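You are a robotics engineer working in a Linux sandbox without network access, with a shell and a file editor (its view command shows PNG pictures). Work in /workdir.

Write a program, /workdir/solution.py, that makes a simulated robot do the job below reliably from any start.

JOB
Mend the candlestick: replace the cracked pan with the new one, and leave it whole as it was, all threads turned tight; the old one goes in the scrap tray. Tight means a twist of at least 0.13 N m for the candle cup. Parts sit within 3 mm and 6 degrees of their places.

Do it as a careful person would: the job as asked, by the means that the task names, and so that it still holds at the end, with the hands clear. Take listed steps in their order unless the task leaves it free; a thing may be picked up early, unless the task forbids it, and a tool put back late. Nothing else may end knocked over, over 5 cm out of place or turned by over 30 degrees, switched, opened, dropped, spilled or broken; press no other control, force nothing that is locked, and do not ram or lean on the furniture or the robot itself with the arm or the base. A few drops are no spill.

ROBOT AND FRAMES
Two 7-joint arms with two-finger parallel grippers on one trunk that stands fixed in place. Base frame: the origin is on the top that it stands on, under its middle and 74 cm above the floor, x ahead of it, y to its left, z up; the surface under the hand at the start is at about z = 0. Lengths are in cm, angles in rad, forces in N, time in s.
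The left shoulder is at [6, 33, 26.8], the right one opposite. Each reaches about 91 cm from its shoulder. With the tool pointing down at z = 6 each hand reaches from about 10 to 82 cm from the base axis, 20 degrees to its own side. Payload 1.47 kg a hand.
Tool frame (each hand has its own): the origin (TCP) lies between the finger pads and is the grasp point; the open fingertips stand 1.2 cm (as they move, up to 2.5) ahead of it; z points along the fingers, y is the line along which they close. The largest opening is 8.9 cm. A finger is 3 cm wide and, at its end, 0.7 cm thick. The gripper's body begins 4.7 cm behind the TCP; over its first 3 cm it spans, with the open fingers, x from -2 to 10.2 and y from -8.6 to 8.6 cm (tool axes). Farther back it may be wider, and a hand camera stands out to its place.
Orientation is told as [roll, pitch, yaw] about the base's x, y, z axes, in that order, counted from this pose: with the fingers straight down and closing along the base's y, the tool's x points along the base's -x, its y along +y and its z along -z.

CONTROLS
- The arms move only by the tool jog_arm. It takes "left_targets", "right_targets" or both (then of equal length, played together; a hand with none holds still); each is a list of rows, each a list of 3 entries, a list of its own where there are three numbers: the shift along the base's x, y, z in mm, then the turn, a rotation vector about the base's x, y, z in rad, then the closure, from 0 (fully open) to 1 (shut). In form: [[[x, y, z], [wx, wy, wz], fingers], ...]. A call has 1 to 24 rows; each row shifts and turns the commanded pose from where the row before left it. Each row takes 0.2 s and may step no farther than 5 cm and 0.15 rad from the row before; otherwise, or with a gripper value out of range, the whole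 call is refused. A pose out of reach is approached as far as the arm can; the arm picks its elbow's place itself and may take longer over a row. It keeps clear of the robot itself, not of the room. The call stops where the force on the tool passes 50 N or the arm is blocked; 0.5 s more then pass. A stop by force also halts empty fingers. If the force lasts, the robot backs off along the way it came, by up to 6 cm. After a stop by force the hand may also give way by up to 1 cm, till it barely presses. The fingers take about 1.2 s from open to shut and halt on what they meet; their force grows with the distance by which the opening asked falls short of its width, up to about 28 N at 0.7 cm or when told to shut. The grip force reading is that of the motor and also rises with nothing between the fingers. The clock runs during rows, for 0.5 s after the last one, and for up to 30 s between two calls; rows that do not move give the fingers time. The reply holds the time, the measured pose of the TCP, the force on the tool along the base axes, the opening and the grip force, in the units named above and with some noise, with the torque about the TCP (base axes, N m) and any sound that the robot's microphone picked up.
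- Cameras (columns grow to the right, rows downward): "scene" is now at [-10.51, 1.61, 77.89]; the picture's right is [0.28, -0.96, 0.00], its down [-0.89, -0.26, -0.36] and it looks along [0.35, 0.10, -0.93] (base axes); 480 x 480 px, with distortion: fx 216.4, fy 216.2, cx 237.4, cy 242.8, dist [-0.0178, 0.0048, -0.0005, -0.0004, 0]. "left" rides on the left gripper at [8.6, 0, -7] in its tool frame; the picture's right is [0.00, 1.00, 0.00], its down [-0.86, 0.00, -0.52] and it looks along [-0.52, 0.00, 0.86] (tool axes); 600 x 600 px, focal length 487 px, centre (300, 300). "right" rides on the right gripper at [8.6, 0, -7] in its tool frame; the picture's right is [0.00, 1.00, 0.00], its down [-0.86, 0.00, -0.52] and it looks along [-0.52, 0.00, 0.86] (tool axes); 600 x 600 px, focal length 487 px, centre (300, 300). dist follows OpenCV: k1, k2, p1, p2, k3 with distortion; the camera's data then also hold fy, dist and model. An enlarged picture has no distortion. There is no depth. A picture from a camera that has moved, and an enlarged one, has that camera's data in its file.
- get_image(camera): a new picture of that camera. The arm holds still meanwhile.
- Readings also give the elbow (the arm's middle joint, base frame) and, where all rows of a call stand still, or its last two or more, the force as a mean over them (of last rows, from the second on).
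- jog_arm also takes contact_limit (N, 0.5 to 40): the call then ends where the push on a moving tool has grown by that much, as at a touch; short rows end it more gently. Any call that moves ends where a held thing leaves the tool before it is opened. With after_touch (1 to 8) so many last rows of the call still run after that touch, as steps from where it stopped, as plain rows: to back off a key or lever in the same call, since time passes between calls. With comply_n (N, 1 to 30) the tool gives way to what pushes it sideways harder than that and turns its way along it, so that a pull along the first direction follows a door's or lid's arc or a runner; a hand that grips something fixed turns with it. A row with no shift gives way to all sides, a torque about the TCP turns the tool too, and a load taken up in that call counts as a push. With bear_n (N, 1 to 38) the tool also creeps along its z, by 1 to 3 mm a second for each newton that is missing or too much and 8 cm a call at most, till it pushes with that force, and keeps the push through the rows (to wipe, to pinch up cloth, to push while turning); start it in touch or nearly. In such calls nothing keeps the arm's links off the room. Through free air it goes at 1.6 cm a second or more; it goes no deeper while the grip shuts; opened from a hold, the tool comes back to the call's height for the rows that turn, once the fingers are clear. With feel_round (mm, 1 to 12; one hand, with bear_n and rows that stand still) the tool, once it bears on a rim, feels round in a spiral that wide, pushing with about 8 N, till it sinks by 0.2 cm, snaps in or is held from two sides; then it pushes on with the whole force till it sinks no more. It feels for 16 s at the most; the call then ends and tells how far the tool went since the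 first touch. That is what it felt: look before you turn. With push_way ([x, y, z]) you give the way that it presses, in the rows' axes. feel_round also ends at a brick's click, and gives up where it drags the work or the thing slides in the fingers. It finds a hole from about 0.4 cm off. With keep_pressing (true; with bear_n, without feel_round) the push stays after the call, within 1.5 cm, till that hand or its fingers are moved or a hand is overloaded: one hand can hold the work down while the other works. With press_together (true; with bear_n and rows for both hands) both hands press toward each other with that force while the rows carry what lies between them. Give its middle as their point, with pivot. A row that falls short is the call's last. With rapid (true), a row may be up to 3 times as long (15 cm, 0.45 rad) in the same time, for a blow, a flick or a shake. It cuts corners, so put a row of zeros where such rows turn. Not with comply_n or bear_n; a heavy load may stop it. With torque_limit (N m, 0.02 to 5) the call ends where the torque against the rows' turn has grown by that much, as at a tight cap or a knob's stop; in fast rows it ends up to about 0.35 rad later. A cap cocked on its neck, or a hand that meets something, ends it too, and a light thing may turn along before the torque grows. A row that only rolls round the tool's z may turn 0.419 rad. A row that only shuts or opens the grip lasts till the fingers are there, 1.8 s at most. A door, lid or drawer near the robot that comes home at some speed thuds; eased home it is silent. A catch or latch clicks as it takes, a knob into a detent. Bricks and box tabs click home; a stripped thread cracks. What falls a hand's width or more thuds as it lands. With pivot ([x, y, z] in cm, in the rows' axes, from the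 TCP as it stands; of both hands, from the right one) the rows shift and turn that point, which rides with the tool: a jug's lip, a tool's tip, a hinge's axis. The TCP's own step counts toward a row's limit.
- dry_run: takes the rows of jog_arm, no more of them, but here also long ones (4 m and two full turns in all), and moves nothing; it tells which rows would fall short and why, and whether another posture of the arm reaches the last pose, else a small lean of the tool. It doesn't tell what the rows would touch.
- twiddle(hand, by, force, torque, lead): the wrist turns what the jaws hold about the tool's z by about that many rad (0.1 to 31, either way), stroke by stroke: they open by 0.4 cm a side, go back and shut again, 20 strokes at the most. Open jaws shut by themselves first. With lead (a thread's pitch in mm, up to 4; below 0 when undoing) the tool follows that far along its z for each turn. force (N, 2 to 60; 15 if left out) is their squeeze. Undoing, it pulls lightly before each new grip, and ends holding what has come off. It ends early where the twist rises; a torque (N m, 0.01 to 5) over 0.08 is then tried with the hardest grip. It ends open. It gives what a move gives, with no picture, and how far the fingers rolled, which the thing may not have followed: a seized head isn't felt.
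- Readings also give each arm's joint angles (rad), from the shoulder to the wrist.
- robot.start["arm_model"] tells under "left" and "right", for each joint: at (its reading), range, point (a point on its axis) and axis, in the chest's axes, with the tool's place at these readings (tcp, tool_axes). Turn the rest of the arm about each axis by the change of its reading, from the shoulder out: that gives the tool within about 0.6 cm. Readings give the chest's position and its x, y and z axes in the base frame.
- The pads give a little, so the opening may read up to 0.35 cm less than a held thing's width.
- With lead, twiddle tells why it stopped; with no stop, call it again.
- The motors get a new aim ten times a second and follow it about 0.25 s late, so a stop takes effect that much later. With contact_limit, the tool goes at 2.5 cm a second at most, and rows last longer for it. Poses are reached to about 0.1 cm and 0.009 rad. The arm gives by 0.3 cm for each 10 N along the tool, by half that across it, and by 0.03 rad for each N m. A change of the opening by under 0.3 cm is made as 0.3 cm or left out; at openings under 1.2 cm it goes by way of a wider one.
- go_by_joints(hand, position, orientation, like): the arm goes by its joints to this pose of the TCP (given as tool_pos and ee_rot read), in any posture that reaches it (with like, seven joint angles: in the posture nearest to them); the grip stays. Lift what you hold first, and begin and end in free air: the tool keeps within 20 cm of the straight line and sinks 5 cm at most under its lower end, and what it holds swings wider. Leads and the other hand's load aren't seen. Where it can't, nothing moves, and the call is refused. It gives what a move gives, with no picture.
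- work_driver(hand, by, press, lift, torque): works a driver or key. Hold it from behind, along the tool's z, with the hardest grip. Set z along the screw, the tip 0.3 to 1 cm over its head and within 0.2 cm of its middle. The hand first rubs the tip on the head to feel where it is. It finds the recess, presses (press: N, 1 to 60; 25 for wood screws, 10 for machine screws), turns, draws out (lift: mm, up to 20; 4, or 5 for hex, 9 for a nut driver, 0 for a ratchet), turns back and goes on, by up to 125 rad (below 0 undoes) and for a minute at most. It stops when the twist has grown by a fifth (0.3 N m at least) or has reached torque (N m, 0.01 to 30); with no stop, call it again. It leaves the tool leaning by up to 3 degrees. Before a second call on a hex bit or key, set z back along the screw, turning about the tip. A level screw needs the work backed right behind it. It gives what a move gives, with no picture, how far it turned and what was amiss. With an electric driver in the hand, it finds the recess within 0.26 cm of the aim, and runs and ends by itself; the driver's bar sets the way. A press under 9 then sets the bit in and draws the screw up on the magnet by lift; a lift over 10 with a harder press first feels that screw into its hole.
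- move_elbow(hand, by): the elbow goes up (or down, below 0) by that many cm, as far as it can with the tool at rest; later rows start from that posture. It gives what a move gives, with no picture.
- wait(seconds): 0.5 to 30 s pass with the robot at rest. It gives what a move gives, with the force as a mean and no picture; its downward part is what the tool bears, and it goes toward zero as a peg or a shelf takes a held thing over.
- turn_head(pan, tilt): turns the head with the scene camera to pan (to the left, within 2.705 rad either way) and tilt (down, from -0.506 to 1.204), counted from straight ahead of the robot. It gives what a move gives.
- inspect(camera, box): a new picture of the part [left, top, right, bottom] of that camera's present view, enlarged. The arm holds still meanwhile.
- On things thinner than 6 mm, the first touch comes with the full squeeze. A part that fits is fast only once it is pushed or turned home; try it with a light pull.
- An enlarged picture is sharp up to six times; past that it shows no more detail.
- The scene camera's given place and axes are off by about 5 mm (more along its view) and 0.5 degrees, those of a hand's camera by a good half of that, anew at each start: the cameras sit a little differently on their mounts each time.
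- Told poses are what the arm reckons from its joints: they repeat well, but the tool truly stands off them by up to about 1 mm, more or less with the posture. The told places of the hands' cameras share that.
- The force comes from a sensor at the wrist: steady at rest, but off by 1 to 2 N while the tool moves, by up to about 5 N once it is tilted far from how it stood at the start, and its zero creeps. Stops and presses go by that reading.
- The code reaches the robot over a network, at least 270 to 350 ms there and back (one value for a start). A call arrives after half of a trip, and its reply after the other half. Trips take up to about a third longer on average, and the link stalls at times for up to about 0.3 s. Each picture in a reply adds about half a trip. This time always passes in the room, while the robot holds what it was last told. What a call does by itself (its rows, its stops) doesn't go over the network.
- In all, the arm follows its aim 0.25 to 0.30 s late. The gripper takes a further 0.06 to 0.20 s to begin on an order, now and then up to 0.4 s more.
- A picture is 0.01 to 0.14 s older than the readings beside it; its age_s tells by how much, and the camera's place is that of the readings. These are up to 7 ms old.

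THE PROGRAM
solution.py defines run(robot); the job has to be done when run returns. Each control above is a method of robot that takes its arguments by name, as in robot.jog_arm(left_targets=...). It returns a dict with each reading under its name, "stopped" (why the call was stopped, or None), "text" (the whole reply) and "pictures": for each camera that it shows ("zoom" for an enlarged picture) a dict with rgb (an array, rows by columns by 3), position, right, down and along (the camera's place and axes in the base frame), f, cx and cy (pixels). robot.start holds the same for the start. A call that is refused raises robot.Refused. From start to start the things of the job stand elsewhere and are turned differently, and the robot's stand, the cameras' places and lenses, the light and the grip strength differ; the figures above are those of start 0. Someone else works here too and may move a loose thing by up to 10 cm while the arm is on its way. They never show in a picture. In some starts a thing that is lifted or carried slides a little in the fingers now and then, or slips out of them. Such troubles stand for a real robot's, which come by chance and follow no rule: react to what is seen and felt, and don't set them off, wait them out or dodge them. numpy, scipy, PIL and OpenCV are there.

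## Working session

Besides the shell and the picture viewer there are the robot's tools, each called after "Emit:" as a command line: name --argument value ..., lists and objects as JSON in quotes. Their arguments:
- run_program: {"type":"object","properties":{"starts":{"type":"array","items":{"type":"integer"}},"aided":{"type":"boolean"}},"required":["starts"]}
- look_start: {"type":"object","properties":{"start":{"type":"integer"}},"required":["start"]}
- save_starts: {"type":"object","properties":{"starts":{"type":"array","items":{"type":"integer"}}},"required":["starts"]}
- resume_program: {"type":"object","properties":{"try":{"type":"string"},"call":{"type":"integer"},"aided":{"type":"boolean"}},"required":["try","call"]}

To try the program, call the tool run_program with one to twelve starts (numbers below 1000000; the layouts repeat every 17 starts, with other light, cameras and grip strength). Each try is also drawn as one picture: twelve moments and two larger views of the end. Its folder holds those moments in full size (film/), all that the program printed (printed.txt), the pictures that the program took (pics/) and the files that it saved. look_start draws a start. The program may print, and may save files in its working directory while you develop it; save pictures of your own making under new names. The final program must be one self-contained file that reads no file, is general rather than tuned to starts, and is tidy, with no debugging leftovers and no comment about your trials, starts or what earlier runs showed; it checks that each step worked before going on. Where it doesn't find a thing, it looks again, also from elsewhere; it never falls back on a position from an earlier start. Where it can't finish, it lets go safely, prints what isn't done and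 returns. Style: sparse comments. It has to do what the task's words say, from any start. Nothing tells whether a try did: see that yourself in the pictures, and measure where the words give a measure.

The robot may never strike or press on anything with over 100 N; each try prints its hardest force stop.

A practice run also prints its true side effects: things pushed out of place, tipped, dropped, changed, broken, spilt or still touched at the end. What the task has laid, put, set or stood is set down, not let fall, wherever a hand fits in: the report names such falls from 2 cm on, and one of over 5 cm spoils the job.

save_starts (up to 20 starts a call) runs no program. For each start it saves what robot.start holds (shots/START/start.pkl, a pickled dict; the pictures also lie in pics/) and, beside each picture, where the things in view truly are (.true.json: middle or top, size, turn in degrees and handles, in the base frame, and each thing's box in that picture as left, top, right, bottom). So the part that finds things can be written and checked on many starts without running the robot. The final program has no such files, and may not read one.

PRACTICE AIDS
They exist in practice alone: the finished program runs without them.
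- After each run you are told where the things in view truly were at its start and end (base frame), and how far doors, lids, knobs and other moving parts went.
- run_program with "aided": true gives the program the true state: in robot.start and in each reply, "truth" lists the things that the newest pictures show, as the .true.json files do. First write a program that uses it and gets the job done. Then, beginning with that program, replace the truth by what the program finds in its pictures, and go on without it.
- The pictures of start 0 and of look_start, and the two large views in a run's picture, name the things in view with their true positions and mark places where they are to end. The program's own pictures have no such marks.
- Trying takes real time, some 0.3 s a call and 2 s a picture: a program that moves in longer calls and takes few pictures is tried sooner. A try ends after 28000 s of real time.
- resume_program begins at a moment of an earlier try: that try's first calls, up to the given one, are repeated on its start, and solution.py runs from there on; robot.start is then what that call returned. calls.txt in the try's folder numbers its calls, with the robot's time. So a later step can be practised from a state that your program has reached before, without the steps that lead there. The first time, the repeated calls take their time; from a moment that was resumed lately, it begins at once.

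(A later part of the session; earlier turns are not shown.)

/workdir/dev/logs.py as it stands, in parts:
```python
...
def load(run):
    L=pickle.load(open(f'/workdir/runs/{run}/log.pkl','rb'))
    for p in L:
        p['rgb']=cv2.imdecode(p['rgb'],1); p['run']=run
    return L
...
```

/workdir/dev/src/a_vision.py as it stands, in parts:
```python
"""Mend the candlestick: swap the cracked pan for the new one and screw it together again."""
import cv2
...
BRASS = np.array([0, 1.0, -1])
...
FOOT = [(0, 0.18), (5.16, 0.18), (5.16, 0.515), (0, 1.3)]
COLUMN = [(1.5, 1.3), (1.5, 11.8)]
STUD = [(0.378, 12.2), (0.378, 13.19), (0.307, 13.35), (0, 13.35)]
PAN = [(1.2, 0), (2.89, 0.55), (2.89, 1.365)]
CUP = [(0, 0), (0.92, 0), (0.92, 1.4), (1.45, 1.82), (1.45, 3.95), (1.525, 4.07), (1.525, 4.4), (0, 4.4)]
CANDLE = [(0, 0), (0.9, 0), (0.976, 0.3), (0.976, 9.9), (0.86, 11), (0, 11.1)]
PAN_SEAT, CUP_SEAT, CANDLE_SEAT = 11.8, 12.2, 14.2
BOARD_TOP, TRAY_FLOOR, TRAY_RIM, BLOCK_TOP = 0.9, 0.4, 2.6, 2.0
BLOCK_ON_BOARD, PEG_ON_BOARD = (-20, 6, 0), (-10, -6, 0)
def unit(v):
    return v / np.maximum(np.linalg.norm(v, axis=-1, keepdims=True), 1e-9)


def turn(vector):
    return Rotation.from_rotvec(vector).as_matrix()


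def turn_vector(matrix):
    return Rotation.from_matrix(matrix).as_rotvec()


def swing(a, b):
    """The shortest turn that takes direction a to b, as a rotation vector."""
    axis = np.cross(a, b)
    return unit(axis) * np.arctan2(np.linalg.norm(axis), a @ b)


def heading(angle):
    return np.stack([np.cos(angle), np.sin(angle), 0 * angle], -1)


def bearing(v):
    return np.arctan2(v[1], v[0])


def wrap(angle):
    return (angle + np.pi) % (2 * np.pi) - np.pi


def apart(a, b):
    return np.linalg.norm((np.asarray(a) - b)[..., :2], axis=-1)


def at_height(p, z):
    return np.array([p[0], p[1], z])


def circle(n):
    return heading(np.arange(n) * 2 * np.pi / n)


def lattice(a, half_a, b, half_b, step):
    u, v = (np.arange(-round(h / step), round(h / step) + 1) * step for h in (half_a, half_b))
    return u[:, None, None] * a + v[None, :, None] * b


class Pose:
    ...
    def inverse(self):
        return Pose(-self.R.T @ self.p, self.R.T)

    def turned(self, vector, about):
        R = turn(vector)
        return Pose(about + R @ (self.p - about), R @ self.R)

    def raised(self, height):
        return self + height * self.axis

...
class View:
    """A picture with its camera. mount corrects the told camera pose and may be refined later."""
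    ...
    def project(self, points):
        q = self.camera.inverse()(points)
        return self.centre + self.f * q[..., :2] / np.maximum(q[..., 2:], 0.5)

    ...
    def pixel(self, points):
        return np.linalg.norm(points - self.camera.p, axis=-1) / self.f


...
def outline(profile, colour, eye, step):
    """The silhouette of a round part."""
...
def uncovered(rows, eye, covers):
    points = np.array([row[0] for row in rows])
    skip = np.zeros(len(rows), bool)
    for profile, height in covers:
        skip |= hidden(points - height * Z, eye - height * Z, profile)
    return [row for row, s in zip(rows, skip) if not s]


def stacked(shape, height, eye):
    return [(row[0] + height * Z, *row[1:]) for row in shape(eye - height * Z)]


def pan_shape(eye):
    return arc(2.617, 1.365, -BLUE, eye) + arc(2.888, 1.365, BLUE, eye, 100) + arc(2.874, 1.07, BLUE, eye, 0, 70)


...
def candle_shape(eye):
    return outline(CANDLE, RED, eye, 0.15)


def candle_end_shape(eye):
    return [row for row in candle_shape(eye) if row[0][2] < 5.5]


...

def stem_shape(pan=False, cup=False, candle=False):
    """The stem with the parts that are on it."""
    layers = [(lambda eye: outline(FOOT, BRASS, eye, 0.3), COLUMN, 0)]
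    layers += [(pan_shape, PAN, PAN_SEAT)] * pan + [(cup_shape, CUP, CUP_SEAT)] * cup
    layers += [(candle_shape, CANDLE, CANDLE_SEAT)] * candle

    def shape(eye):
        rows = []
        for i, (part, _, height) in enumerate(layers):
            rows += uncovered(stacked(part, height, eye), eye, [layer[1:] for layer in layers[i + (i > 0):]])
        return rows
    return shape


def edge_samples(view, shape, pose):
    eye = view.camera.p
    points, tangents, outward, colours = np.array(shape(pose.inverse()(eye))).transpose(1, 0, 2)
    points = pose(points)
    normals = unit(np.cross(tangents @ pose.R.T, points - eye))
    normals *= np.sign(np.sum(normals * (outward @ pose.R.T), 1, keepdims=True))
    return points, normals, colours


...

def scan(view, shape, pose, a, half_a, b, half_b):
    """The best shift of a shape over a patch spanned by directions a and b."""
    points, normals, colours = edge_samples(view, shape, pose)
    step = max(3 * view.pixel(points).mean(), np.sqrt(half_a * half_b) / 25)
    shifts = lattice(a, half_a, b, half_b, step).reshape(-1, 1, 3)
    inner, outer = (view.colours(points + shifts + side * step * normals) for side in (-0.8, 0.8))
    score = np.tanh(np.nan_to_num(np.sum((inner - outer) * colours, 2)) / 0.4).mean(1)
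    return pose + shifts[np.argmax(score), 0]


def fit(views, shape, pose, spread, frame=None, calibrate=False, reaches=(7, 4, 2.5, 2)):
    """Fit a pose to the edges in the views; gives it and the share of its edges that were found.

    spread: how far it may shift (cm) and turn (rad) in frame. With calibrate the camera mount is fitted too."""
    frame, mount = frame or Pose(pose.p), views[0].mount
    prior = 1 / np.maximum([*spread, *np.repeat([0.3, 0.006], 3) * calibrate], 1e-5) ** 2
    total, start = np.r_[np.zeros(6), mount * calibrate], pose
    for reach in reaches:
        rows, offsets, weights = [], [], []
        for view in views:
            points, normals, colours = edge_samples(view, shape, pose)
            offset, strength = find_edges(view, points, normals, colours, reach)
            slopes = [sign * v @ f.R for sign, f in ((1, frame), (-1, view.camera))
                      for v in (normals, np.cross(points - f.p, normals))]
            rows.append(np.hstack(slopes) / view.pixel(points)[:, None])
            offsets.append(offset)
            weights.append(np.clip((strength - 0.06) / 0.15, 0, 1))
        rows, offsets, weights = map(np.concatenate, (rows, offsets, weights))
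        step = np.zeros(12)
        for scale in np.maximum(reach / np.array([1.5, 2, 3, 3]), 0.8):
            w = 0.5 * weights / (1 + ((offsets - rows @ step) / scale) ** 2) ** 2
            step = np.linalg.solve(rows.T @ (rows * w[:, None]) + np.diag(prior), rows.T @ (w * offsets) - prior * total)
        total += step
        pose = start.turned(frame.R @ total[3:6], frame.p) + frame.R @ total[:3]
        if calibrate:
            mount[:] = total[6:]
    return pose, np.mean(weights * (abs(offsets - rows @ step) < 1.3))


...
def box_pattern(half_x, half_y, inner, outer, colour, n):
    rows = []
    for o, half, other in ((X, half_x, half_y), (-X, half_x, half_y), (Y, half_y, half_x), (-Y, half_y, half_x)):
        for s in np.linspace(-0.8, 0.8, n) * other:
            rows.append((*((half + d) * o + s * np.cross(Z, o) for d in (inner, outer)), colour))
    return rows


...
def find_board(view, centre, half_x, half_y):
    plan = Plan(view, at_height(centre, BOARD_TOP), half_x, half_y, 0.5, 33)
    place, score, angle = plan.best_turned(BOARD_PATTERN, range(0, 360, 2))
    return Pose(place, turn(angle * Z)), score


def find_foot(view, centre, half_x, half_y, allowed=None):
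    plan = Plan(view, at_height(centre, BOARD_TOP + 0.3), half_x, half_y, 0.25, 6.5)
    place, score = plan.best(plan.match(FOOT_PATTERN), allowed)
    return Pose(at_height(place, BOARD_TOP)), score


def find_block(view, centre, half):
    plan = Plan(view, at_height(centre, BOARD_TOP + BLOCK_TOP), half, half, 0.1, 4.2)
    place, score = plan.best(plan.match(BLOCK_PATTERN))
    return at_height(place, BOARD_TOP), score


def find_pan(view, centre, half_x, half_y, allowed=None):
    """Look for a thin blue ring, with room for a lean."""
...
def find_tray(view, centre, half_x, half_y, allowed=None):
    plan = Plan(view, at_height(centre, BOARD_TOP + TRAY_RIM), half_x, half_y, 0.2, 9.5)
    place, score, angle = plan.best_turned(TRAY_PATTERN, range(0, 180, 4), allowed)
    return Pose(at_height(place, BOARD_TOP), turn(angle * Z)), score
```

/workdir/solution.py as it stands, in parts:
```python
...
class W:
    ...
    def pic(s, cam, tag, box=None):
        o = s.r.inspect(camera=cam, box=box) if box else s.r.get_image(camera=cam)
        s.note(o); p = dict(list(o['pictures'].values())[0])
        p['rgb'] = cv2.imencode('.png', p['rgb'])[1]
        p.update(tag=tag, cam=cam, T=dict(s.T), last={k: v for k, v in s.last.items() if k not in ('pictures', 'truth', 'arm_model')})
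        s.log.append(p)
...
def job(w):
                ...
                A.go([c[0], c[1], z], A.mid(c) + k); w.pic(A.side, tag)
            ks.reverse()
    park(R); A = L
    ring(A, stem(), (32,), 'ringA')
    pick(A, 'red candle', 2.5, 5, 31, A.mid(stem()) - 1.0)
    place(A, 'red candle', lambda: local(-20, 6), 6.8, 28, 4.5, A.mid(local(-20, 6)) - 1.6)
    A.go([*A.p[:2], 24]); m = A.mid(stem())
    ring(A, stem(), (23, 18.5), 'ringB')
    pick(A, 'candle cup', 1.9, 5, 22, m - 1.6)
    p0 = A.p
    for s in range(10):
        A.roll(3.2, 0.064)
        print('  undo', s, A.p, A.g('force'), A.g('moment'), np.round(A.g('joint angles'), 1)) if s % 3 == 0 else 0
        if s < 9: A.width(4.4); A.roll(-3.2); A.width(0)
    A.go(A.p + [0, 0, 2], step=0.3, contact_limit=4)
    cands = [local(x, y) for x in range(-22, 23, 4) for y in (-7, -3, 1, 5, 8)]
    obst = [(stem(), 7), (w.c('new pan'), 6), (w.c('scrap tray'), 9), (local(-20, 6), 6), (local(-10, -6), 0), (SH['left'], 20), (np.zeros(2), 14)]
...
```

```bash
cd /workdir; python - <<'EOF'
import re
s=open('dev/src/a_vision.py').read()
a=s.index('def stem_shape('); b=s.index('def edge_samples')
s=s[:a]+'''def foot_shape(eye):
    return uncovered(outline(FOOT, BRASS, eye, 0.3), eye, [(COLUMN, 0)])


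def stack_shape(layers):
    """Shape of (shape, profile, height) layers, each partly hidden by those above it."""
    def shape(eye):
        rows = []
        for i, (part, _, height) in enumerate(layers):
            own = [(row[0] + height * Z, *row[1:]) for row in part(eye - height * Z)]
            rows += uncovered(own, eye, [layer[1:] for layer in layers[i + 1:]])
        return rows
    return shape


'''+s[b:]
a=s.index('def stacked('); b=s.index('def pan_shape')
s=s[:a]+s[b:]
s=s.replace('''def candle_end_shape(eye):
    return [row for row in candle_shape(eye) if row[0][2] < 5.5]
''','''def candle_top_shape(eye):
    return [row for row in candle_shape(eye) if row[0][2] > 4]


def candle_end_shape(eye):
    return [row for row in candle_shape(eye) if row[0][2] < 5.5]
''')
a=s.index('def scan('); b=s.index('def fit(')
s=s[:a]+'''def scan(views, shape, pose, half_a, half_b, a=X, b=Y):
    """The best shift of a shape over a patch spanned by directions a and b, and its score."""
    step = max(3 * views[0].pixel(pose.p), np.sqrt(half_a * half_b) / 12)
    shifts, score = lattice(a, half_a, b, half_b, step).reshape(-1, 1, 3), 0
    for view in views:
        points, normals, colours = edge_samples(view, shape, pose)
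        inner, outer = (view.colours(points + shifts + side * step * normals) for side in (-0.8, 0.8))
        score += np.tanh(np.nan_to_num(np.sum((inner - outer) * colours, 2)) / 0.4).mean(1) / len(views)
    return pose + shifts[np.argmax(score), 0], score.max()


'''+s[b:]
open('dev/src/a_vision.py','w').write(s)
EOF
cat > dev/src/b_things.py <<'EOF'


UPRIGHT = [1, 1, 0, 0, 0, 0]


class Thing:
    """guesses() searches a patch of a view, measure() finds the pose near a guess, refine() checks a known one."""

    pose, enough = None, 0.3

    def refine(self, views, pose):
        return pose, 1

    def obstacles(self):
        """Upright cylinders round the thing: rows of (x, y, top, radius)."""
        return []


class Spot(Thing):
    name = 'board'

    def __init__(self, place):
        self.pose = Pose(at_height(place, BOARD_TOP))


class Stem(Thing):
    name = 'candlestick'

    def __init__(self, parts):
        self.parts = parts

    def guesses(self, view, *patch):
        pose, score = find_foot(view, *patch)
        return [pose] * (score > 0.4)

    def measure(self, views, guess, calibrate=False):
        pose = Pose(np.median([find_foot(view, guess.p, 3, 3)[0].p for view in views], 0))
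        if not calibrate:
            return self.refine(views, pose)
        layers = [(part.shape, part.profile, part.seat) for part in self.parts if part.mounted]
        if len(layers) < 2:
            layers.append((stud_shape, STUD, 0))
        for shape in foot_shape, stack_shape([(foot_shape, FOOT, 0)] + layers):
            pose, quality = fit(views, shape, pose, UPRIGHT, calibrate=True, reaches=(12, 8, 4, 3, 2))
        return pose, quality

    def refine(self, views, pose):
        pose, quality = fit(views, foot_shape, pose, UPRIGHT)
        if sum(part.mounted for part in self.parts) < 2:
            by_stud, seen = fit(views, stud_shape, pose, np.multiply(UPRIGHT, 0.1), reaches=(5, 3, 2))
            note('stud', by_stud.p - pose.p, seen)
            pose = by_stud if seen > 0.3 else pose
        return pose, quality

    def obstacles(self):
        return [[*self.pose((0, 0, top)), radius] for top, radius in ((1, 5.2), (3, 3), (STUD_TOP, 1.6))]


class Block(Thing):
    name = 'wooden block'

    def guesses(self, view, centre, *_):
        return [Pose(find_block(view, centre, 8)[0], self.pose.R)]

    def measure(self, views, guess):
        place = np.median([find_block(view, guess.p, 3)[0] for view in views], 0)
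        return fit(views, block_shape, Pose(place, guess.R), [1, 1, 0, 0, 0, 0.1], reaches=(10, 6, 3, 2))

    def obstacles(self):
        return [[*self.pose(BLOCK_TOP * Z), 3.1]]


class Tray(Thing):
    name, enough = 'scrap tray', 0.5

    def guesses(self, view, *patch):
        pose, score = find_tray(view, *patch)
        return [pose] * (score > 0.4)

    def measure(self, views, guess):
        found = [find_tray(view, guess.p, 3, 3) for view in views]
        best, score = max(found, key=lambda f: f[1])
        alike = [pose.p for pose, _ in found if apart(pose.p, best.p) < 1.5]
        note('tray', [(f[0].p[:2], f[1]) for f in found])
        return Pose(np.mean(alike, 0), best.R), score * (2 * len(alike) > len(views))

    def obstacles(self):
        return [[*self.pose(a + TRAY_RIM * Z), 0.3] for a, _, _ in box_pattern(6.35, 5.35, 0, 0, None, 8)]


class Part(Thing):
    """A loose round part. While it is carried, hold is its pose in the tool's frame."""

    hold, lost = None, False
    attitudes = ()

    def __init__(self, name):
        self.name = name
        self.radius, self.height = np.max(self.profile, 0)

    @property
    def mounted(self):
        return self.pose is not None and not self.hold and not self.lost and self.pose.p[2] > PAN_SEAT

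    @property
    def lying(self):
        return self.pose.lean > 0.8

    def measure(self, views, guess):
        pose, _ = scan(views, self.shape, guess, 2, 2)
        return self.refine(views, pose)

    def refine(self, views, pose):
        return fit(views, self.shape, pose, self.spread, reaches=(10, 6, 4, 2.5, 2))

    def measure_held(self, view, pose):
        tool = view.tool
        pose, _ = scan([view], self.shape, pose, 0.4, 1.8, tool.R[:, 0], tool.axis)
        return fit([view], self.shape, pose, self.held_spread, tool)

    def obstacles(self):
        pose = self.pose
        return [[*pose((0, 0, h)) + self.radius * np.sin(pose.lean) * Z, self.radius]
                for h in np.linspace(0, self.height, int(self.height) + 1)]


class Pan(Part):
    profile, shape, seat = PAN, staticmethod(pan_shape), PAN_SEAT
    grip_height, width, opening, release = 1.15, 5.7, 7.8, 7.0
    spread, held_spread = [1, 1, 0.5, 0.3, 0.3, 0], [0.3, 0.05, 1, 0.1, 0.2, 0]

    def guesses(self, view, *patch):
        pose, score = find_pan(view, *patch)
        return [pose] * (score > 0.35)

    def measure(self, views, guess):
        best = super().measure(views, guess)
        if best[1] < 0.5:
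            for o in circle(6):
                leaning = Pose(guess.p).turned(0.4 * o, guess.p + Z)
                best = max(best, super().measure(views, leaning), key=lambda f: f[1])
        return best


class Cup(Part):
    profile, shape, seat = CUP, staticmethod(cup_shape), CUP_SEAT
    grip_height, width, opening, release = 2.9, 2.9, 5.0, 4.5
    spread, held_spread = [1, 1, 0.5, 0.02, 0.02, 0], [0.2, 0.04, 1, 0.01, 0.05, 0]

    def guesses(self, view, *patch):
        return []


class Candle(Part):
    profile, shape, seat = CANDLE, staticmethod(candle_top_shape), CANDLE_SEAT
    grip_height, width, opening, release = 7.2, 1.9, 5.0, 4.5
    spread, held_spread = [1, 1, 0.5, 0.05, 0.05, 0], [0.03, 0.03, 0.3, 0.005, 0.004, 0]
    enough = 0.2

    def guesses(self, view, *patch):
        return []

    def measure_held(self, view, pose):
        """Its lower end is the first break in the colour of its face."""
        heights = np.arange(3, -4, -0.05)
        face = 0.92 * heading(bearing(pose.inverse()(view.camera.p)) + np.linspace(-0.4, 0.4, 9))
        colours = np.nan_to_num(view.colours(pose(face + heights[:, None, None] * Z)).mean(1))
        change = np.linalg.norm(colours[6:] - colours[:-6], axis=1)
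        if change.max() > 0.28:
            first = np.argmax(change > 0.28)
            pose = pose.raised(heights[3 + first + np.argmax(change[first:first + 8])])
        return fit([view], candle_end_shape, pose, self.held_spread, view.tool, reaches=(4, 2.5, 2))


class Seat:
    """Where a part is to rest: so high on a thing, below a rim or tip that it passes on the way."""

    def __init__(self, thing, height, rim, slack):
        self.thing, self.height, self.rim, self.slack = thing, height, rim, slack

    @property
    def place(self):
        return self.thing.pose(self.height * Z)

    def holds(self, part):
        return (apart(part.pose.p, self.place) < self.slack and part.pose.lean < 0.08
                and part.pose.p[2] - self.place[2] < 0.3)
EOF
sed -i 's/^PAN_SEAT, CUP_SEAT, CANDLE_SEAT = .*/PAN_SEAT, CUP_SEAT, THREAD_START, STUD_TOP, CANDLE_SEAT = 11.8, 12.2, 12.7, 13.35, 14.2/' dev/src/a_vision.py
cat > dev/src/c_arm.py <<'EOF'


DOWN = np.diag([-1.0, 1, -1])
NONE = np.zeros(3)
FULL_OPENING = 8.88


class Mishap(Exception):
    pass


class Arm:
    """One arm. Its twist is the hand's turn from where the camera points away from the shoulder."""

    def __init__(self, robot, side):
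        self.robot, self.side, self.sign = robot, side, 1 if side == 'left' else -1
        self.shoulder = np.array([6, 33 * self.sign, 26.8])
        self.mount, self.bias = np.zeros(6), np.zeros(3)
        self.calibrated, self.closure, self.load = False, 0.0, None
        self.read(robot.start)

    def read(self, reply):
        place, angles, moment, self.width, joints = (reply[f'{self.side}_{key}'] for key in (
            'tool_pos', 'ee_rot', 'moment', 'gripper_width', 'joint angles'))
        self.tool = Pose(self.bias + place, Rotation.from_euler('xyz', angles).as_matrix() @ DOWN)
        self.torque, self.wrist = moment[2], self.sign * joints[6]

    def look(self):
        """A picture; the tool's pose is kept in step with the camera's."""
        view = View(self.robot.get_image(camera=self.side)['pictures'][self.side], self.mount)
        self.bias = np.clip(self.bias + view.tool.p - self.tool.p, -0.3, 0.3)
        self.tool = view.tool
        return view

    def reaches(self, point):
        return 24 <= apart(point, self.shoulder) <= 69

    def within_reach(self, point):
        way = at_height(point - self.shoulder, 0)
        return point + unit(way) * (np.clip(np.linalg.norm(way), 24, 69) - np.linalg.norm(way))

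    def pose(self, place, twist):
        return Pose(place, turn((twist + bearing(place - self.shoulder) + np.pi) * Z) @ DOWN)

    def attitude(self, pose, near=0):
        """The lean (a rotation vector) and the twist of a tool pose."""
        lean = swing(-Z, pose.axis)
        twist = bearing(turn(-lean) @ pose.R[:, 0]) - bearing(pose.p - self.shoulder)
        return lean, near + wrap(twist - near)

    @property
    def twist(self):
        return self.attitude(self.tool, self.wrist)[1]

    def jog(self, steps, **limits):
        """Play steps of (shift, turn); tells whether they were stopped."""
        rows = [[(10 * shift).tolist(), vector.tolist(), self.closure] for shift, vector in steps]
        for i in range(0, len(rows), 24):
            reply = self.robot.jog_arm(**{f'{self.side}_targets': rows[i:i + 24]}, **limits)
            self.read(reply)
            if self.load and self.width < 0.8:
                part, self.load = self.load, None
                part.hold, part.lost = None, True
                raise Mishap(f'the {part.name} slipped out of the fingers')
            if reply['stopped']:
                return True
        return False

    def shift(self, way, step=4.0, **limits):
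        n = int(np.linalg.norm(way) / step) + 1
        return self.jog([(way / n, NONE)] * n, **limits)

    def roll(self, angle, rise=0.0, step=0.4, **limits):
        n = int(abs(angle) / step) + 1
        return self.jog([(rise / n * Z, angle / n * Z)] * n, **limits)

    def go(self, target, **limits):
        """Move straight to a tool pose, turning the way that the wrist has room for."""
        for _ in range(3):
            ends = np.array([[*lean, twist + bearing(pose.p - self.shoulder)] for pose, (lean, twist) in (
                (self.tool, self.attitude(self.tool, self.wrist)), (target, self.attitude(target)))])
            way, change = target.p - self.tool.p, ends[1] - ends[0]
            n = int(max(np.linalg.norm(way) / 4, (np.linalg.norm(change[:3]) + abs(change[3])) / 0.14)) + 1
            turns = [turn(row[:3]) @ turn(row[3] * Z) for row in np.linspace(*ends, n + 1)]
            if self.jog([(way / n, turn_vector(b @ a.T)) for a, b in zip(turns, turns[1:])], **limits):
                raise Mishap('the hand met something on its way')
            if np.linalg.norm(target.p - self.tool.p) < 0.3 and np.linalg.norm(target.R - self.tool.R) < 0.04:
                return
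        raise Mishap(f'the {self.side} hand fell short of its aim')

    def open(self, width):
        if self.load:
            self.load.pose, self.load.hold, self.load = self.tool @ self.load.hold, None, None
        self.closure = 1 - width / FULL_OPENING
        self.jog([(NONE, NONE)])

    def grip(self, part):
        self.closure = 1.0
        self.jog([(NONE, NONE)])
        if abs(self.width - part.width) > 0.45:
            self.open(part.opening)
            raise Mishap(f'the fingers missed the {part.name}')

    def carry(self, part):
        self.load, part.hold = part, self.tool.inverse() @ part.pose

    def check_load(self):
        """Look how the carried part sits in the fingers now; gives the picture."""
        view, part = self.look(), self.load
        pose, quality = part.measure_held(view, self.tool @ part.hold)
        note('held', part.name, (self.tool.inverse() @ pose).p, np.degrees(pose.lean), quality, self.width)
        if quality > part.enough:
            part.hold = self.tool.inverse() @ pose
        return view
EOF
cat > dev/src/d_job.py <<'EOF'


MIDDLE = np.array([29.0, 0, 0])
TWISTS = np.linspace(-2.3, 2.3, 47)
STROKE, PITCH = 3.2, 0.125
TIGHT = 0.22
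NUDGES = [NONE, NONE, *0.1 * circle(4), *0.2 * circle(6)]


def hand_points(opening):
    """Points on the hand and wrist in the tool's frame."""
    fingers = [(x, side * (opening / 2 + out), z) for x in (-1.5, 0, 1.5) for side in (-1, 1)
               for out, z in ((0, 2.2), (0.7, 2.2), (1.5, 0), (2.5, -2.5), (4.2, -4.7))]
    camera = [(x, y, z) for x in (-2, 2, 5, 8, 10.3) for y in (-2.2, 0, 2.2) for z in (-5, -8)]
    wrist = [5.5 * o - z * Z for o in circle(8) for z in (10, 15, 20, 25, 30)]
    return np.array(fingers + camera + wrist, float)


class Job:
    def __init__(self, robot):
        self.robot, self.arms = robot, [Arm(robot, 'left'), Arm(robot, 'right')]
        self.arm, self.board = self.arms[0], None
        self.parts = [Pan('cracked pan'), Pan('new pan'), Cup('candle cup'), Candle('candle')]
        self.old_pan, self.new_pan, self.cup, self.candle = self.parts
        self.stem, self.block, self.tray = Stem(self.parts), Block(), Tray()
        self.things = [self.stem, self.block, self.tray, *self.parts]

    # Moving about

    def obstacles(self, *but):
        rows = [[0, 0, 80, 5], [*self.board(np.add(PEG_ON_BOARD, 1.3 * Z)), 0.5]]
        for thing in self.things:
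            if thing.pose and thing not in but and thing is not self.arm.load:
                rows += thing.obstacles()
        return np.array(rows)

    def clearance(self, points, obstacles):
        """The least room between the points and the things on the board, or the leaflet behind it."""
        room = np.maximum(apart(points[:, None], obstacles[:, :3]) - obstacles[:, 3], points[:, 2:] - obstacles[:, 2])
        _, depth, height = self.board.inverse()(points).T
        return min(room.min(), np.maximum(15.5 + 0.2 * height - depth, height - 27).min())

    def roomiest(self, poses, opening, *but):
        """Of these tool poses, one with room for the hand and little twist."""
        points, obstacles = hand_points(opening), self.obstacles(*but)

        def merit(pose):
            return min(self.clearance(pose(points), obstacles), 3) - 0.2 * abs(self.arm.attitude(pose)[1])
        best = max(poses, key=merit)
        note('room', merit(best), self.arm.attitude(best)[1])
        return best

    def cruise_height(self):
        tops = [BOARD_TOP + STUD_TOP] + [part.pose.p[2] + part.height for part in self.parts if part.mounted]
        if not self.stem.pose or self.candle.lost:
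            tops.append(BOARD_TOP + CANDLE_SEAT + self.candle.height)
        if self.candle.mounted or self.candle.lost:
            tops.append(max(tops) + 0.7)
        hang = np.linalg.norm(self.arm.load.hold.p) if self.arm.load else 0
        return max(tops) + 3 + max(hang, 2.5)

    def rise(self):
        if self.arm.tool.p[2] < self.cruise_height() - 0.5:
            self.arm.shift((self.cruise_height() - self.arm.tool.p[2]) * Z)

    def travel(self, pose):
        self.rise()
        self.arm.go(Pose(at_height(pose.p, self.cruise_height()), pose.R))

    def park(self, arm):
        if arm is self.arm:
            self.rise()
        arm.go(arm.pose(np.array([28, 54 * arm.sign, 38.0]), -0.8 * arm.sign))

    def choose_arm(self, *points):
        if self.arm.load:
            return
        arm = max(self.arms, key=lambda arm: [arm.reaches(point) for point in points])
        if arm is not self.arm:
            self.park(self.arm)
            self.arm = arm
        if not arm.calibrated and not any(self.examine(self.stem, guess) for guess in self.guesses(self.stem)):
            raise Mishap('the candlestick is not to be seen')

    # Finding things

    def scene_view(self):
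        for arm in self.arms:
            self.park(arm)
        u, v = View(self.robot.start['pictures']['scene'], np.zeros(6)).project(MIDDLE).astype(int).tolist()
        reply = self.robot.inspect(camera='scene', box=[u - 105, v - 105, u + 105, v + 105])
        return View(reply['pictures']['zoom'], np.zeros(6))

    def look_round(self, point):
        """Three views from over a point, each from another side."""
        arm, views = self.arm, []
        first = np.copysign(STROKE / 2, arm.twist)
        self.travel(arm.pose(arm.within_reach(point), first))
        for i in range(3):
            if i:
                arm.roll(-first)
            views.append(arm.look())
        return views

    def overviews(self):
        yield self.scene_view()
        for y in 0, 18, -18:
            yield from self.look_round(MIDDLE + y * Y)

    def on_board(self, points, margin):
        return (abs(self.board.inverse()(points)[..., :2]) < np.add([27, 13], margin)).all(-1)

    def guesses(self, thing):
        """Where a thing may be: where it was, where it belongs, close by, then anywhere on the table."""
        others = [other.pose.p for other in (self.stem, self.old_pan, self.new_pan)
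                  if other is not thing and other.pose and isinstance(thing, Pan)]

        def allowed(places):
            return np.all([self.on_board(places, 12)] + [apart(places, other) > 5 for other in others], 0)

        if thing.pose:
            last = thing.pose
            yield last
            if thing in self.parts and (thing.mounted or thing.lost):
                self.locate(self.stem)
                yield self.stem.pose.raised(thing.seat)
            for view in self.look_round(last.p):
                yield from thing.guesses(view, last.p, 13, 13, allowed)
        for view in self.overviews():
            yield from thing.guesses(view, MIDDLE, 22, 40, allowed)

    def examine(self, thing, guess):
        """Measure a thing from over the guess; tells whether it is there."""
        for _ in range(3):
            views = self.look_round(guess.p)
            if self.arm.calibrated:
                pose, quality = thing.measure(views, guess)
            else:
                self.arm.mount[:] = 0
                pose, quality = self.stem.measure(views, guess, calibrate=True)
            note('examine', thing.name, pose.p, np.degrees(pose.lean), quality, pose.p - guess.p)
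            if quality < thing.enough:
                return False
            if apart(pose.p, guess.p) < 2:
                thing.pose, thing.lost, self.arm.calibrated = pose, False, True
                return True
            guess = pose
        return False

    def locate(self, thing, *bound_for):
        for guess in self.guesses(thing):
            self.choose_arm(guess.p, *bound_for)
            if self.examine(thing, guess):
                return
        raise Mishap(f'the {thing.name} is not to be seen')

    def survey(self):
        for view in self.overviews():
            self.board, score = find_board(view, MIDDLE, 14, 18)
            if score > 0.5:
                break
        else:
            raise Mishap('the board is not to be seen')
        self.block.pose = Pose(self.board(BLOCK_ON_BOARD), self.board.R)
        self.stem.pose = find_foot(view, MIDDLE, 22, 40, lambda p: self.on_board(p, 4))[0]
        self.tray.pose = find_tray(view, MIDDLE, 22, 40, lambda p: self.on_board(p, 8))[0]
        self.new_pan.pose = find_pan(view, MIDDLE, 22, 40,
                                     lambda p: self.on_board(p, 8) & (apart(p, self.stem.pose.p) > 6))[0]
        for _ in range(2):
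            for part in self.old_pan, self.cup, self.candle:
                part.pose = self.stem.pose.raised(part.seat)
            self.choose_arm(self.stem.pose.p)

    # Taking and placing

    def free_spot(self):
        obstacles = self.obstacles()
        places = self.board(lattice(X, 23, Y, 9, 1).reshape(-1, 3))
        room = (apart(places[:, None], obstacles[:, :3]) - obstacles[:, 3] - 0.3 * obstacles[:, 2].clip(0, 15)).min(1)
        reach = np.minimum(apart(places, self.arm.shoulder) - 30, 60 - apart(places, self.arm.shoulder))
        return Seat(Spot(places[np.argmax(room + reach.clip(None, 0))]), 0, 0, 50)

    def grasps(self, part):
        place = part.pose((0, 0, part.grip_height)) + 1.2 * Z
        place[2] = max(place[2], BOARD_TOP + 2.3)
        if part.pose.lean < 0.15:
            return [self.arm.pose(place, twist) for twist in TWISTS]
        along = wrap(bearing(part.pose.axis) - bearing(place - self.arm.shoulder) + np.array([0, np.pi]))
        return [self.arm.pose(place, twist) for twist in along if abs(twist) < 2.6]

    def reach_for(self, part, grasp):
        """Bring the open fingers round a part, making sure that it is still there."""
        arm = self.arm
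        self.rise()
        arm.open(part.opening)
        self.travel(grasp)
        above = grasp + max(3, part.height - part.grip_height + 2.5) * Z
        for pose in [above] * (above.p[2] < arm.tool.p[2] - 2) + [grasp]:
            arm.go(pose, contact_limit=5)
            seen, quality = part.refine([arm.look()], part.pose)
            note('reach', part.name, seen.p - part.pose.p, quality, arm.tool.p - pose.p)
            middle = part.grip_height * Z
            if quality < part.enough or apart(seen(middle), part.pose(middle)) > 0.5:
                raise Mishap(f'the {part.name} has moved')
        arm.go(grasp)

    def lift(self, part):
        """Draw a gripped part up gently; tells whether it came free."""
        arm, start = self.arm, self.arm.tool
        arm.carry(part)
        if arm.shift(0.8 * Z, 0.1, contact_limit=4) or arm.shift(2.2 * Z, 0.3, contact_limit=5):
            arm.shift(start.p - arm.tool.p, 0.2)
            arm.open(part.release)
            return False
        self.rise()
        arm.check_load()
        return True

    def pick_up(self, part):
        but = [part] + [self.stem, *(other for other in self.parts if other.mounted)] * part.mounted
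        self.reach_for(part, self.roomiest(self.grasps(part), part.opening, *but))
        self.arm.grip(part)
        if not self.lift(part):
            raise Mishap(f'the {part.name} does not come free')

    def set_down(self, seat):
        arm, part, thing = self.arm, self.arm.load, seat.thing
        if not isinstance(thing, Spot):
            self.locate(thing)
        arm.check_load()
        upright = Pose(NONE, turn(swing(part.hold.axis, -Z)).T @ DOWN)
        but = [self.stem, *(other for other in self.parts if other.mounted)] * (seat.place[2] > PAN_SEAT)

        def tool_at(yaw, height=0.0):
            return Pose(seat.place + height * Z, turn(yaw * Z)) @ Pose(
                part.hold.p, turn(swing(-Z, part.hold.axis)) @ DOWN).inverse()

        yaws = TWISTS + bearing(seat.place - arm.shoulder) + np.pi
        poses = [tool_at(yaw) for yaw in yaws]
        yaw = yaws[poses.index(self.roomiest(poses, part.release, *but))]
        self.travel(tool_at(yaw))
        for nudge in NUDGES:
            arm.go(tool_at(yaw, seat.rim + 2.5), contact_limit=5)
            pose, quality = thing.refine([arm.check_load()], thing.pose)
            note('aim', thing.name, pose.p - thing.pose.p, quality)
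            if quality < thing.enough or apart(pose.p, thing.pose.p) > 0.6:
                raise Mishap(f'the {thing.name} has moved')
            thing.pose = Pose(at_height(pose.p, thing.pose.p[2]), thing.pose.R)
            for _ in range(2):
                arm.go(tool_at(yaw, seat.rim + 0.5) + nudge, contact_limit=5)
                arm.look()
            touched = arm.shift(-(seat.rim + 1.2) * Z, 0.2, contact_limit=3)
            short = (arm.tool @ part.hold).p[2] - seat.place[2]
            note('lowered', part.name, touched, short, (arm.tool @ part.hold).p - seat.place)
            if touched and abs(short) < max(0.3, 0.4 * seat.rim):
                arm.open(part.release)
                self.rise()
                return
            arm.shift(Z * (seat.rim + 1 - short))
            if seat.slack > 1:
                break
        raise Mishap(f'the {part.name} does not go into its place')

    def retry(self, action, *args):
        for attempt in range(6):
            try:
                return action(*args)
            except Mishap as mishap:
                if attempt == 5:
                    raise
                print(f'{mishap}; trying again')
                self.rise()

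    def bring(self, part, seat):
        """Carry a part to a seat, until it is seen to rest there."""
        for _ in range(4):
            if not self.arm.load:
                self.locate(part, seat.place)
                note('holds', part.name, part.pose.p - seat.place, np.degrees(part.pose.lean))
                if seat.holds(part):
                    return
                self.pick_up(part)
            self.set_down(seat)
        raise Mishap(f'the {part.name} does not stay in its place')

    # The thread

    def grip_cup(self, twist):
        """With the open fingers round the cup: swing the wrist, centre on the cup from both sides and grip it."""
        arm, cup = self.arm, self.cup
        views = [arm.look()]
        arm.roll(twist - arm.twist)
        pose, quality = cup.refine(views + [arm.look()], cup.pose)
        note('cup', pose.p - self.stem.pose.p, np.degrees(pose.lean), quality, arm.torque)
        if quality < cup.enough or apart(pose.p, cup.pose.p) > 0.6:
            raise Mishap('the candle cup has moved')
        cup.pose = pose
        arm.go(arm.pose(pose((0, 0, cup.grip_height)) + 1.2 * Z, twist))
        idle = arm.torque
        arm.grip(cup)
        return idle

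    def reach_for_cup(self, twist):
        self.reach_for(self.cup, self.arm.pose(self.cup.pose((0, 0, self.cup.grip_height)) + 1.2 * Z, twist))

    def unscrew_cup(self):
        arm, cup = self.arm, self.cup
        self.reach_for_cup(STROKE / 2)
        for stroke in range(16):
            self.grip_cup(-STROKE / 2)
            if arm.roll(STROKE, PITCH * STROKE / (2 * np.pi)):
                arm.open(cup.release)
                raise Mishap('the candle cup does not turn')
            if cup.pose.p[2] < BOARD_TOP + THREAD_START - 0.04 and stroke < 9:
                arm.open(cup.release)
            elif self.lift(cup):
                return
        raise Mishap('the candle cup does not come off its thread')

    def tighten(self, idle):
        """Turn the gripped cup on in small steps, pressing the foot down; gives the twist that it took."""
        arm, most, firm = self.arm, 0, 0
        arm.shift(-0.25 * Z)
        for _ in range(22):
            arm.jog([(NONE, -0.045 * Z)] + [(NONE, NONE)] * 3)
            note('tighten', arm.torque - idle, arm.width)
            most = max(most, arm.torque - idle)
            firm += arm.torque - idle > 0.12
            if most > TIGHT or firm > 9:
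                break
        arm.shift(0.25 * Z)
        return most

    def screw_cup_down(self):
        arm, cup, idle = self.arm, self.cup, []
        self.reach_for_cup(-STROKE / 2)
        for _ in range(20):
            idle.append(self.grip_cup(STROKE / 2))
            stopped = arm.roll(-STROKE, -PITCH * STROKE / (2 * np.pi), 0.14, torque_limit=0.08)
            down = cup.pose.p[2] < BOARD_TOP + CUP_SEAT + 0.25
            twist = self.tighten(np.median(idle)) if stopped and down else 0
            arm.open(cup.release)
            if twist > 0.17:
                return
        raise Mishap('the candle cup does not come tight')

    # The steps

    def take_candle_out(self):
        if not self.arm.load:
            self.locate(self.candle, self.block.pose.p)
            if not self.candle.mounted:
                return
        self.bring(self.candle, Seat(self.block, 0, BLOCK_TOP, 0.6))

    def take_cup_off(self):
        if not self.arm.load:
            self.locate(self.cup)
            if not self.cup.mounted:
                return
            self.unscrew_cup()
        self.bring(self.cup, self.free_spot())

    def scrap_old_pan(self):
        self.bring(self.old_pan, Seat(self.tray, TRAY_FLOOR, 0, 2.5))

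    def fit_new_pan(self):
        self.bring(self.new_pan, Seat(self.stem, PAN_SEAT, STUD_TOP - PAN_SEAT, 0.3))

    def screw_cup_on(self):
        self.bring(self.cup, Seat(self.stem, THREAD_START, STUD_TOP - THREAD_START, 0.3))
        self.screw_cup_down()

    def put_candle_in(self):
        self.bring(self.candle, Seat(self.cup, CANDLE_SEAT - CUP_SEAT, 2.4, 0.3))

    def mend(self):
        steps = [self.survey, self.take_candle_out, self.take_cup_off, self.scrap_old_pan,
                 self.fit_new_pan, self.screw_cup_on, self.put_candle_in]
        try:
            while steps:
                note('STEP', steps[0].__name__)
                self.retry(steps[0])
                steps.pop(0)
            print('The candlestick is mended.')
        except (Mishap, self.robot.Refused) as mishap:
            print(f'Stopped: {mishap}. Not done:', ', '.join(step.__name__.replace('_', ' ') for step in steps))
        self.park(self.arm)


def run(robot):
    Job(robot).mend()
EOF
cat > dev/hook.py <<'EOF'


import pickle, builtins, time, traceback
np.set_printoptions(suppress=True, precision=2, linewidth=220)
_LOG = open('log.txt', 'w'); _PICS = []; _STATE = {'t': 0, 'n': 0, 'T': {}, 'last': {}}
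def _f(a):
    if isinstance(a, (float, np.floating)): return '%.3f' % a
    if isinstance(a, (list, tuple)): return '(' + ' '.join(_f(b) for b in a) + ')'
    return str(a)
def note(*a): builtins.print('%6.1f c%d p%d' % (_STATE['t'], _STATE['n'], len(_PICS)), *map(_f, a), file=_LOG, flush=True)
def print(*a): note('PRINT', *a); builtins.print('%.0f' % _STATE['t'], *a)
class _Robot:
    def __init__(s, r): s.r, s.start, s.Refused = r, r.start, r.Refused
    def __getattr__(s, k):
        def call(**a):
            o = getattr(s.r, k)(**a); _STATE['n'] += 1
            if 'time_s' in o: _STATE['t'] = o['time_s']
            if 'left_tool_pos' in o: _STATE['last'] = {k: v for k, v in o.items() if k not in ('pictures', 'truth', 'arm_model')}
            for t in o.get('truth', []):
                if 'centre' in t: _STATE['T'][t['name']] = t
            if k == 'jog_arm':
                ex = [l[:150] for l in o['text'].split('\n') if not any(l.startswith(k) for k in ('left_', 'right_', 'chest', 'head', 'time_s', 'left joints', 'right joints', 'stopped in'))]
                if ex: note('  !', ex)
                if o['stopped'] and 'as much as was asked' not in o['stopped'] and 'torque' not in o['stopped']: note('  ! stop', o['stopped'][:150])
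            for cam, p in (o.get('pictures') or {}).items():
                p = dict(p); p['rgb'] = None; p.update(cam=cam, tag=str(_STATE['n']), T=dict(_STATE['T']), last=_STATE['last']); _PICS.append(p)
            return o
        return call
_run = run
def run(robot):
    try: _run(_Robot(robot))
    except Exception:
        note(traceback.format_exc()); builtins.print(traceback.format_exc()[-900:])
    finally:
        note('END cpu', time.process_time()); pickle.dump(_PICS, open('pics.pkl', 'wb'))
EOF
cat > dev/build.py <<'EOF'
import sys,glob,re
s=''.join(open(f).read() for f in sorted(glob.glob('/workdir/dev/src/*.py')))
if 'final' in sys.argv: s=''.join(l for l in s.splitlines(True) if not l.strip().startswith('note('))
else:
    for extra in sys.argv[1:]: s+='\n\n'+open(f'/workdir/dev/{extra}.py').read()
    s+=open('/workdir/dev/hook.py').read()
open('/workdir/solution.py','w').write(s); compile(s,'solution.py','exec'); print(len(s.splitlines()),'lines')
EOF
python dev/build.py
```

```text
1111 lines
```

Emit:
run_program --starts '[0]' --aided true

```text
start 0: the program ran to its end; ended at 35 s after 21 calls; force stops 0; side effects: none; picture: runs/015_start0/film.png
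truly, at the start (base frame, cm): candlestick stem middle [20.4, 3.6, 7.6], turned -83.0 degrees; new pan middle [24.7, 31.3, 1.6], turned -53.0 degrees; red candle middle [20.4, 3.6, 21.0], turned -83.0 degrees; candle cup middle [20.4, 3.6, 15.3], turned -83.0 degrees; cracked pan middle [20.4, 3.6, 13.4], turned -83.0 degrees; scrap tray top [22.4, -12.4, 1.3], turned -91.0 degrees; candlestick leaflet middle [52.5, 0.5, 13.3], turned -88.0 degrees; scrap tray middle [22.4, -12.4, 2.2], turned -91.0 degrees; candlestick project board middle [26.6, 5.5, 1.5], turned -91.0 degrees
truly, at the end (base frame, cm): candlestick stem middle [20.4, 3.6, 7.6], turned -83.0 degrees; new pan middle [24.7, 31.3, 1.6], turned -53.0 degrees; red candle middle [20.4, 3.6, 21.0], turned -83.0 degrees; candle cup middle [20.4, 3.6, 15.3], turned -83.0 degrees; cracked pan middle [20.4, 3.6, 13.4], turned -83.0 degrees; scrap tray top [22.4, -12.4, 1.3], turned -91.0 degrees; candlestick project board middle [26.6, 5.5, 1.5], turned -91.0 degrees; scrap tray middle [22.4, -12.4, 2.2], turned -91.0 degrees; candlestick leaflet middle [52.5, 0.5, 13.3], turned -88.0 degrees
tion.py", line 1107, in run
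    try: _run(_Robot(robot))
         ~~~~^^^^^^^^^^^^^^^
  File "solution.py", line 1076, in run
    Job(robot).mend()
    ~~~~~~~~~~~~~~~^^
  File "solution.py", line 1067, in mend
    self.retry(steps[0])
    ~~~~~~~~~~^^^^^^^^^^
  File "solution.py", line 951, in retry
    return action(*args)
  File "solution.py", line 1038, in take_candle_out
    self.bring(self.candle, Seat(self.block, 0, BLOCK_TOP, 0.6))
    ~~~~~~~~~~^^^^^^^^^^^^^^^^^^^^^^^^^^^^^^^^^^^^^^^^^^^^^^^^^^
  File "solution.py", line 966, in bring
    self.pick_up(part)
    ~~~~~~~~~~~~^^^^^^
  File "solution.py", line 904, in pick_up
    but = [part] + [self.stem, *(other for other in self.parts if other.mounted)] * part.mounted
                   ~~~~~~~~~~~~~~~~~~~~~~~~~~~~~~~~~~~~~~~~~~~~~~~~~~~~~~~~~~~~~~~^~~~~~~~~~~~~~
TypeError: can't multiply sequence by non-int of type 'numpy.bool'
```

```bash
cd /workdir; cat runs/015_start0/log.txt | head -20; sed -i 's/return self.pose is not None and not self.hold and not self.lost and self.pose.p\[2\] > PAN_SEAT/return bool(self.pose and not self.hold and not self.lost and self.pose.p[2] > PAN_SEAT)/; s/return \[pose\] \* (score > \(0.[0-9]*\))/return [pose] if score > \1 else []/' dev/src/b_things.py
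python - <<'EOF'
s=open('/workdir/dev/src/d_job.py').read()
s=s.replace("""        but = [part] + [self.stem, *(other for other in self.parts if other.mounted)] * part.mounted
""","""        but = self.stack() if part.mounted else [part]
""")
s=s.replace("""        but = [self.stem, *(other for other in self.parts if other.mounted)] * (seat.place[2] > PAN_SEAT)
""","""        but = self.stack() if thing in self.stack() else []
""")
s=s.replace("""        upright = Pose(NONE, turn(swing(part.hold.axis, -Z)).T @ DOWN)
""","")
s=s.replace("""    def clearance(""","""    def stack(self):
        return [self.stem] + [part for part in self.parts if part.mounted]

    def clearance(""")
s=s.replace("for pose in [above] * (above.p[2] < arm.tool.p[2] - 2) + [grasp]:","for pose in (above, grasp) if above.p[2] < arm.tool.p[2] - 2 else (grasp,):")
open('/workdir/dev/src/d_job.py','w').write(s)
EOF
python dev/build.py
```

```text
   0.0 c0 p0 STEP survey
  21.8 c9 p4 examine candlestick [20.35  3.59  0.9 ] 0.000 0.732 [ 1.35 -0.41  0.  ]
  21.8 c9 p4 STEP take_candle_out
  28.3 c15 p7 examine candle [20.35  3.62 15.08] 0.097 0.696 [-0.    0.03 -0.02]
  34.5 c21 p10 examine candle [20.35  3.63 15.07] 0.246 0.726 [-0.    0.01 -0.02]
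  34.5 c21 p10 holds candle [-11.85 -22.64  14.17] 0.246
  34.5 c21 p10 Traceback (most recent call last):
  File "solution.py", line 1107, in run
    try: _run(_Robot(robot))
         ~~~~^^^^^^^^^^^^^^^
  File "solution.py", line 1076, in run
    Job(robot).mend()
    ~~~~~~~~~~~~~~~^^
  File "solution.py", line 1067, in mend
    self.retry(steps[0])
    ~~~~~~~~~~^^^^^^^^^^
  File "solution.py", line 951, in retry
    return action(*args)
  File "solution.py", line 1038, in take_candle_out
    self.bring(self.candle, Seat(self.block, 0, BLOCK_TOP, 0.6))
1113 lines
```

Emit:
run_program --starts '[0]' --aided true

```text
start 0: the program ran to its end; ended at 666 s after 398 calls; force stops 0; side effects: none; picture: runs/016_start0/film.png
truly, at the start (base frame, cm): candlestick stem middle [20.4, 3.6, 7.6], turned -83.0 degrees; new pan middle [24.7, 31.3, 1.6], turned -53.0 degrees; red candle middle [20.4, 3.6, 21.0], turned -83.0 degrees; candle cup middle [20.4, 3.6, 15.3], turned -83.0 degrees; cracked pan middle [20.4, 3.6, 13.4], turned -83.0 degrees; scrap tray top [22.4, -12.4, 1.3], turned -91.0 degrees; candlestick leaflet middle [52.5, 0.5, 13.3], turned -88.0 degrees; scrap tray middle [22.4, -12.4, 2.2], turned -91.0 degrees; candlestick project board middle [26.6, 5.5, 1.5], turned -91.0 degrees
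truly, at the end (base frame, cm): candlestick stem middle [20.3, 3.6, 7.6], turned -93.0 degrees; new pan middle [20.3, 3.6, 13.4], turned -102.0 degrees; red candle middle [20.3, 3.7, 21.0], turned -77.0 degrees; candle cup middle [20.3, 3.6, 15.3], turned 8.0 degrees; cracked pan middle [22.2, -12.3, 2.0], turned -55.0 degrees; scrap tray top [22.4, -12.4, 1.3], turned -91.0 degrees
661 The candlestick is mended.
```

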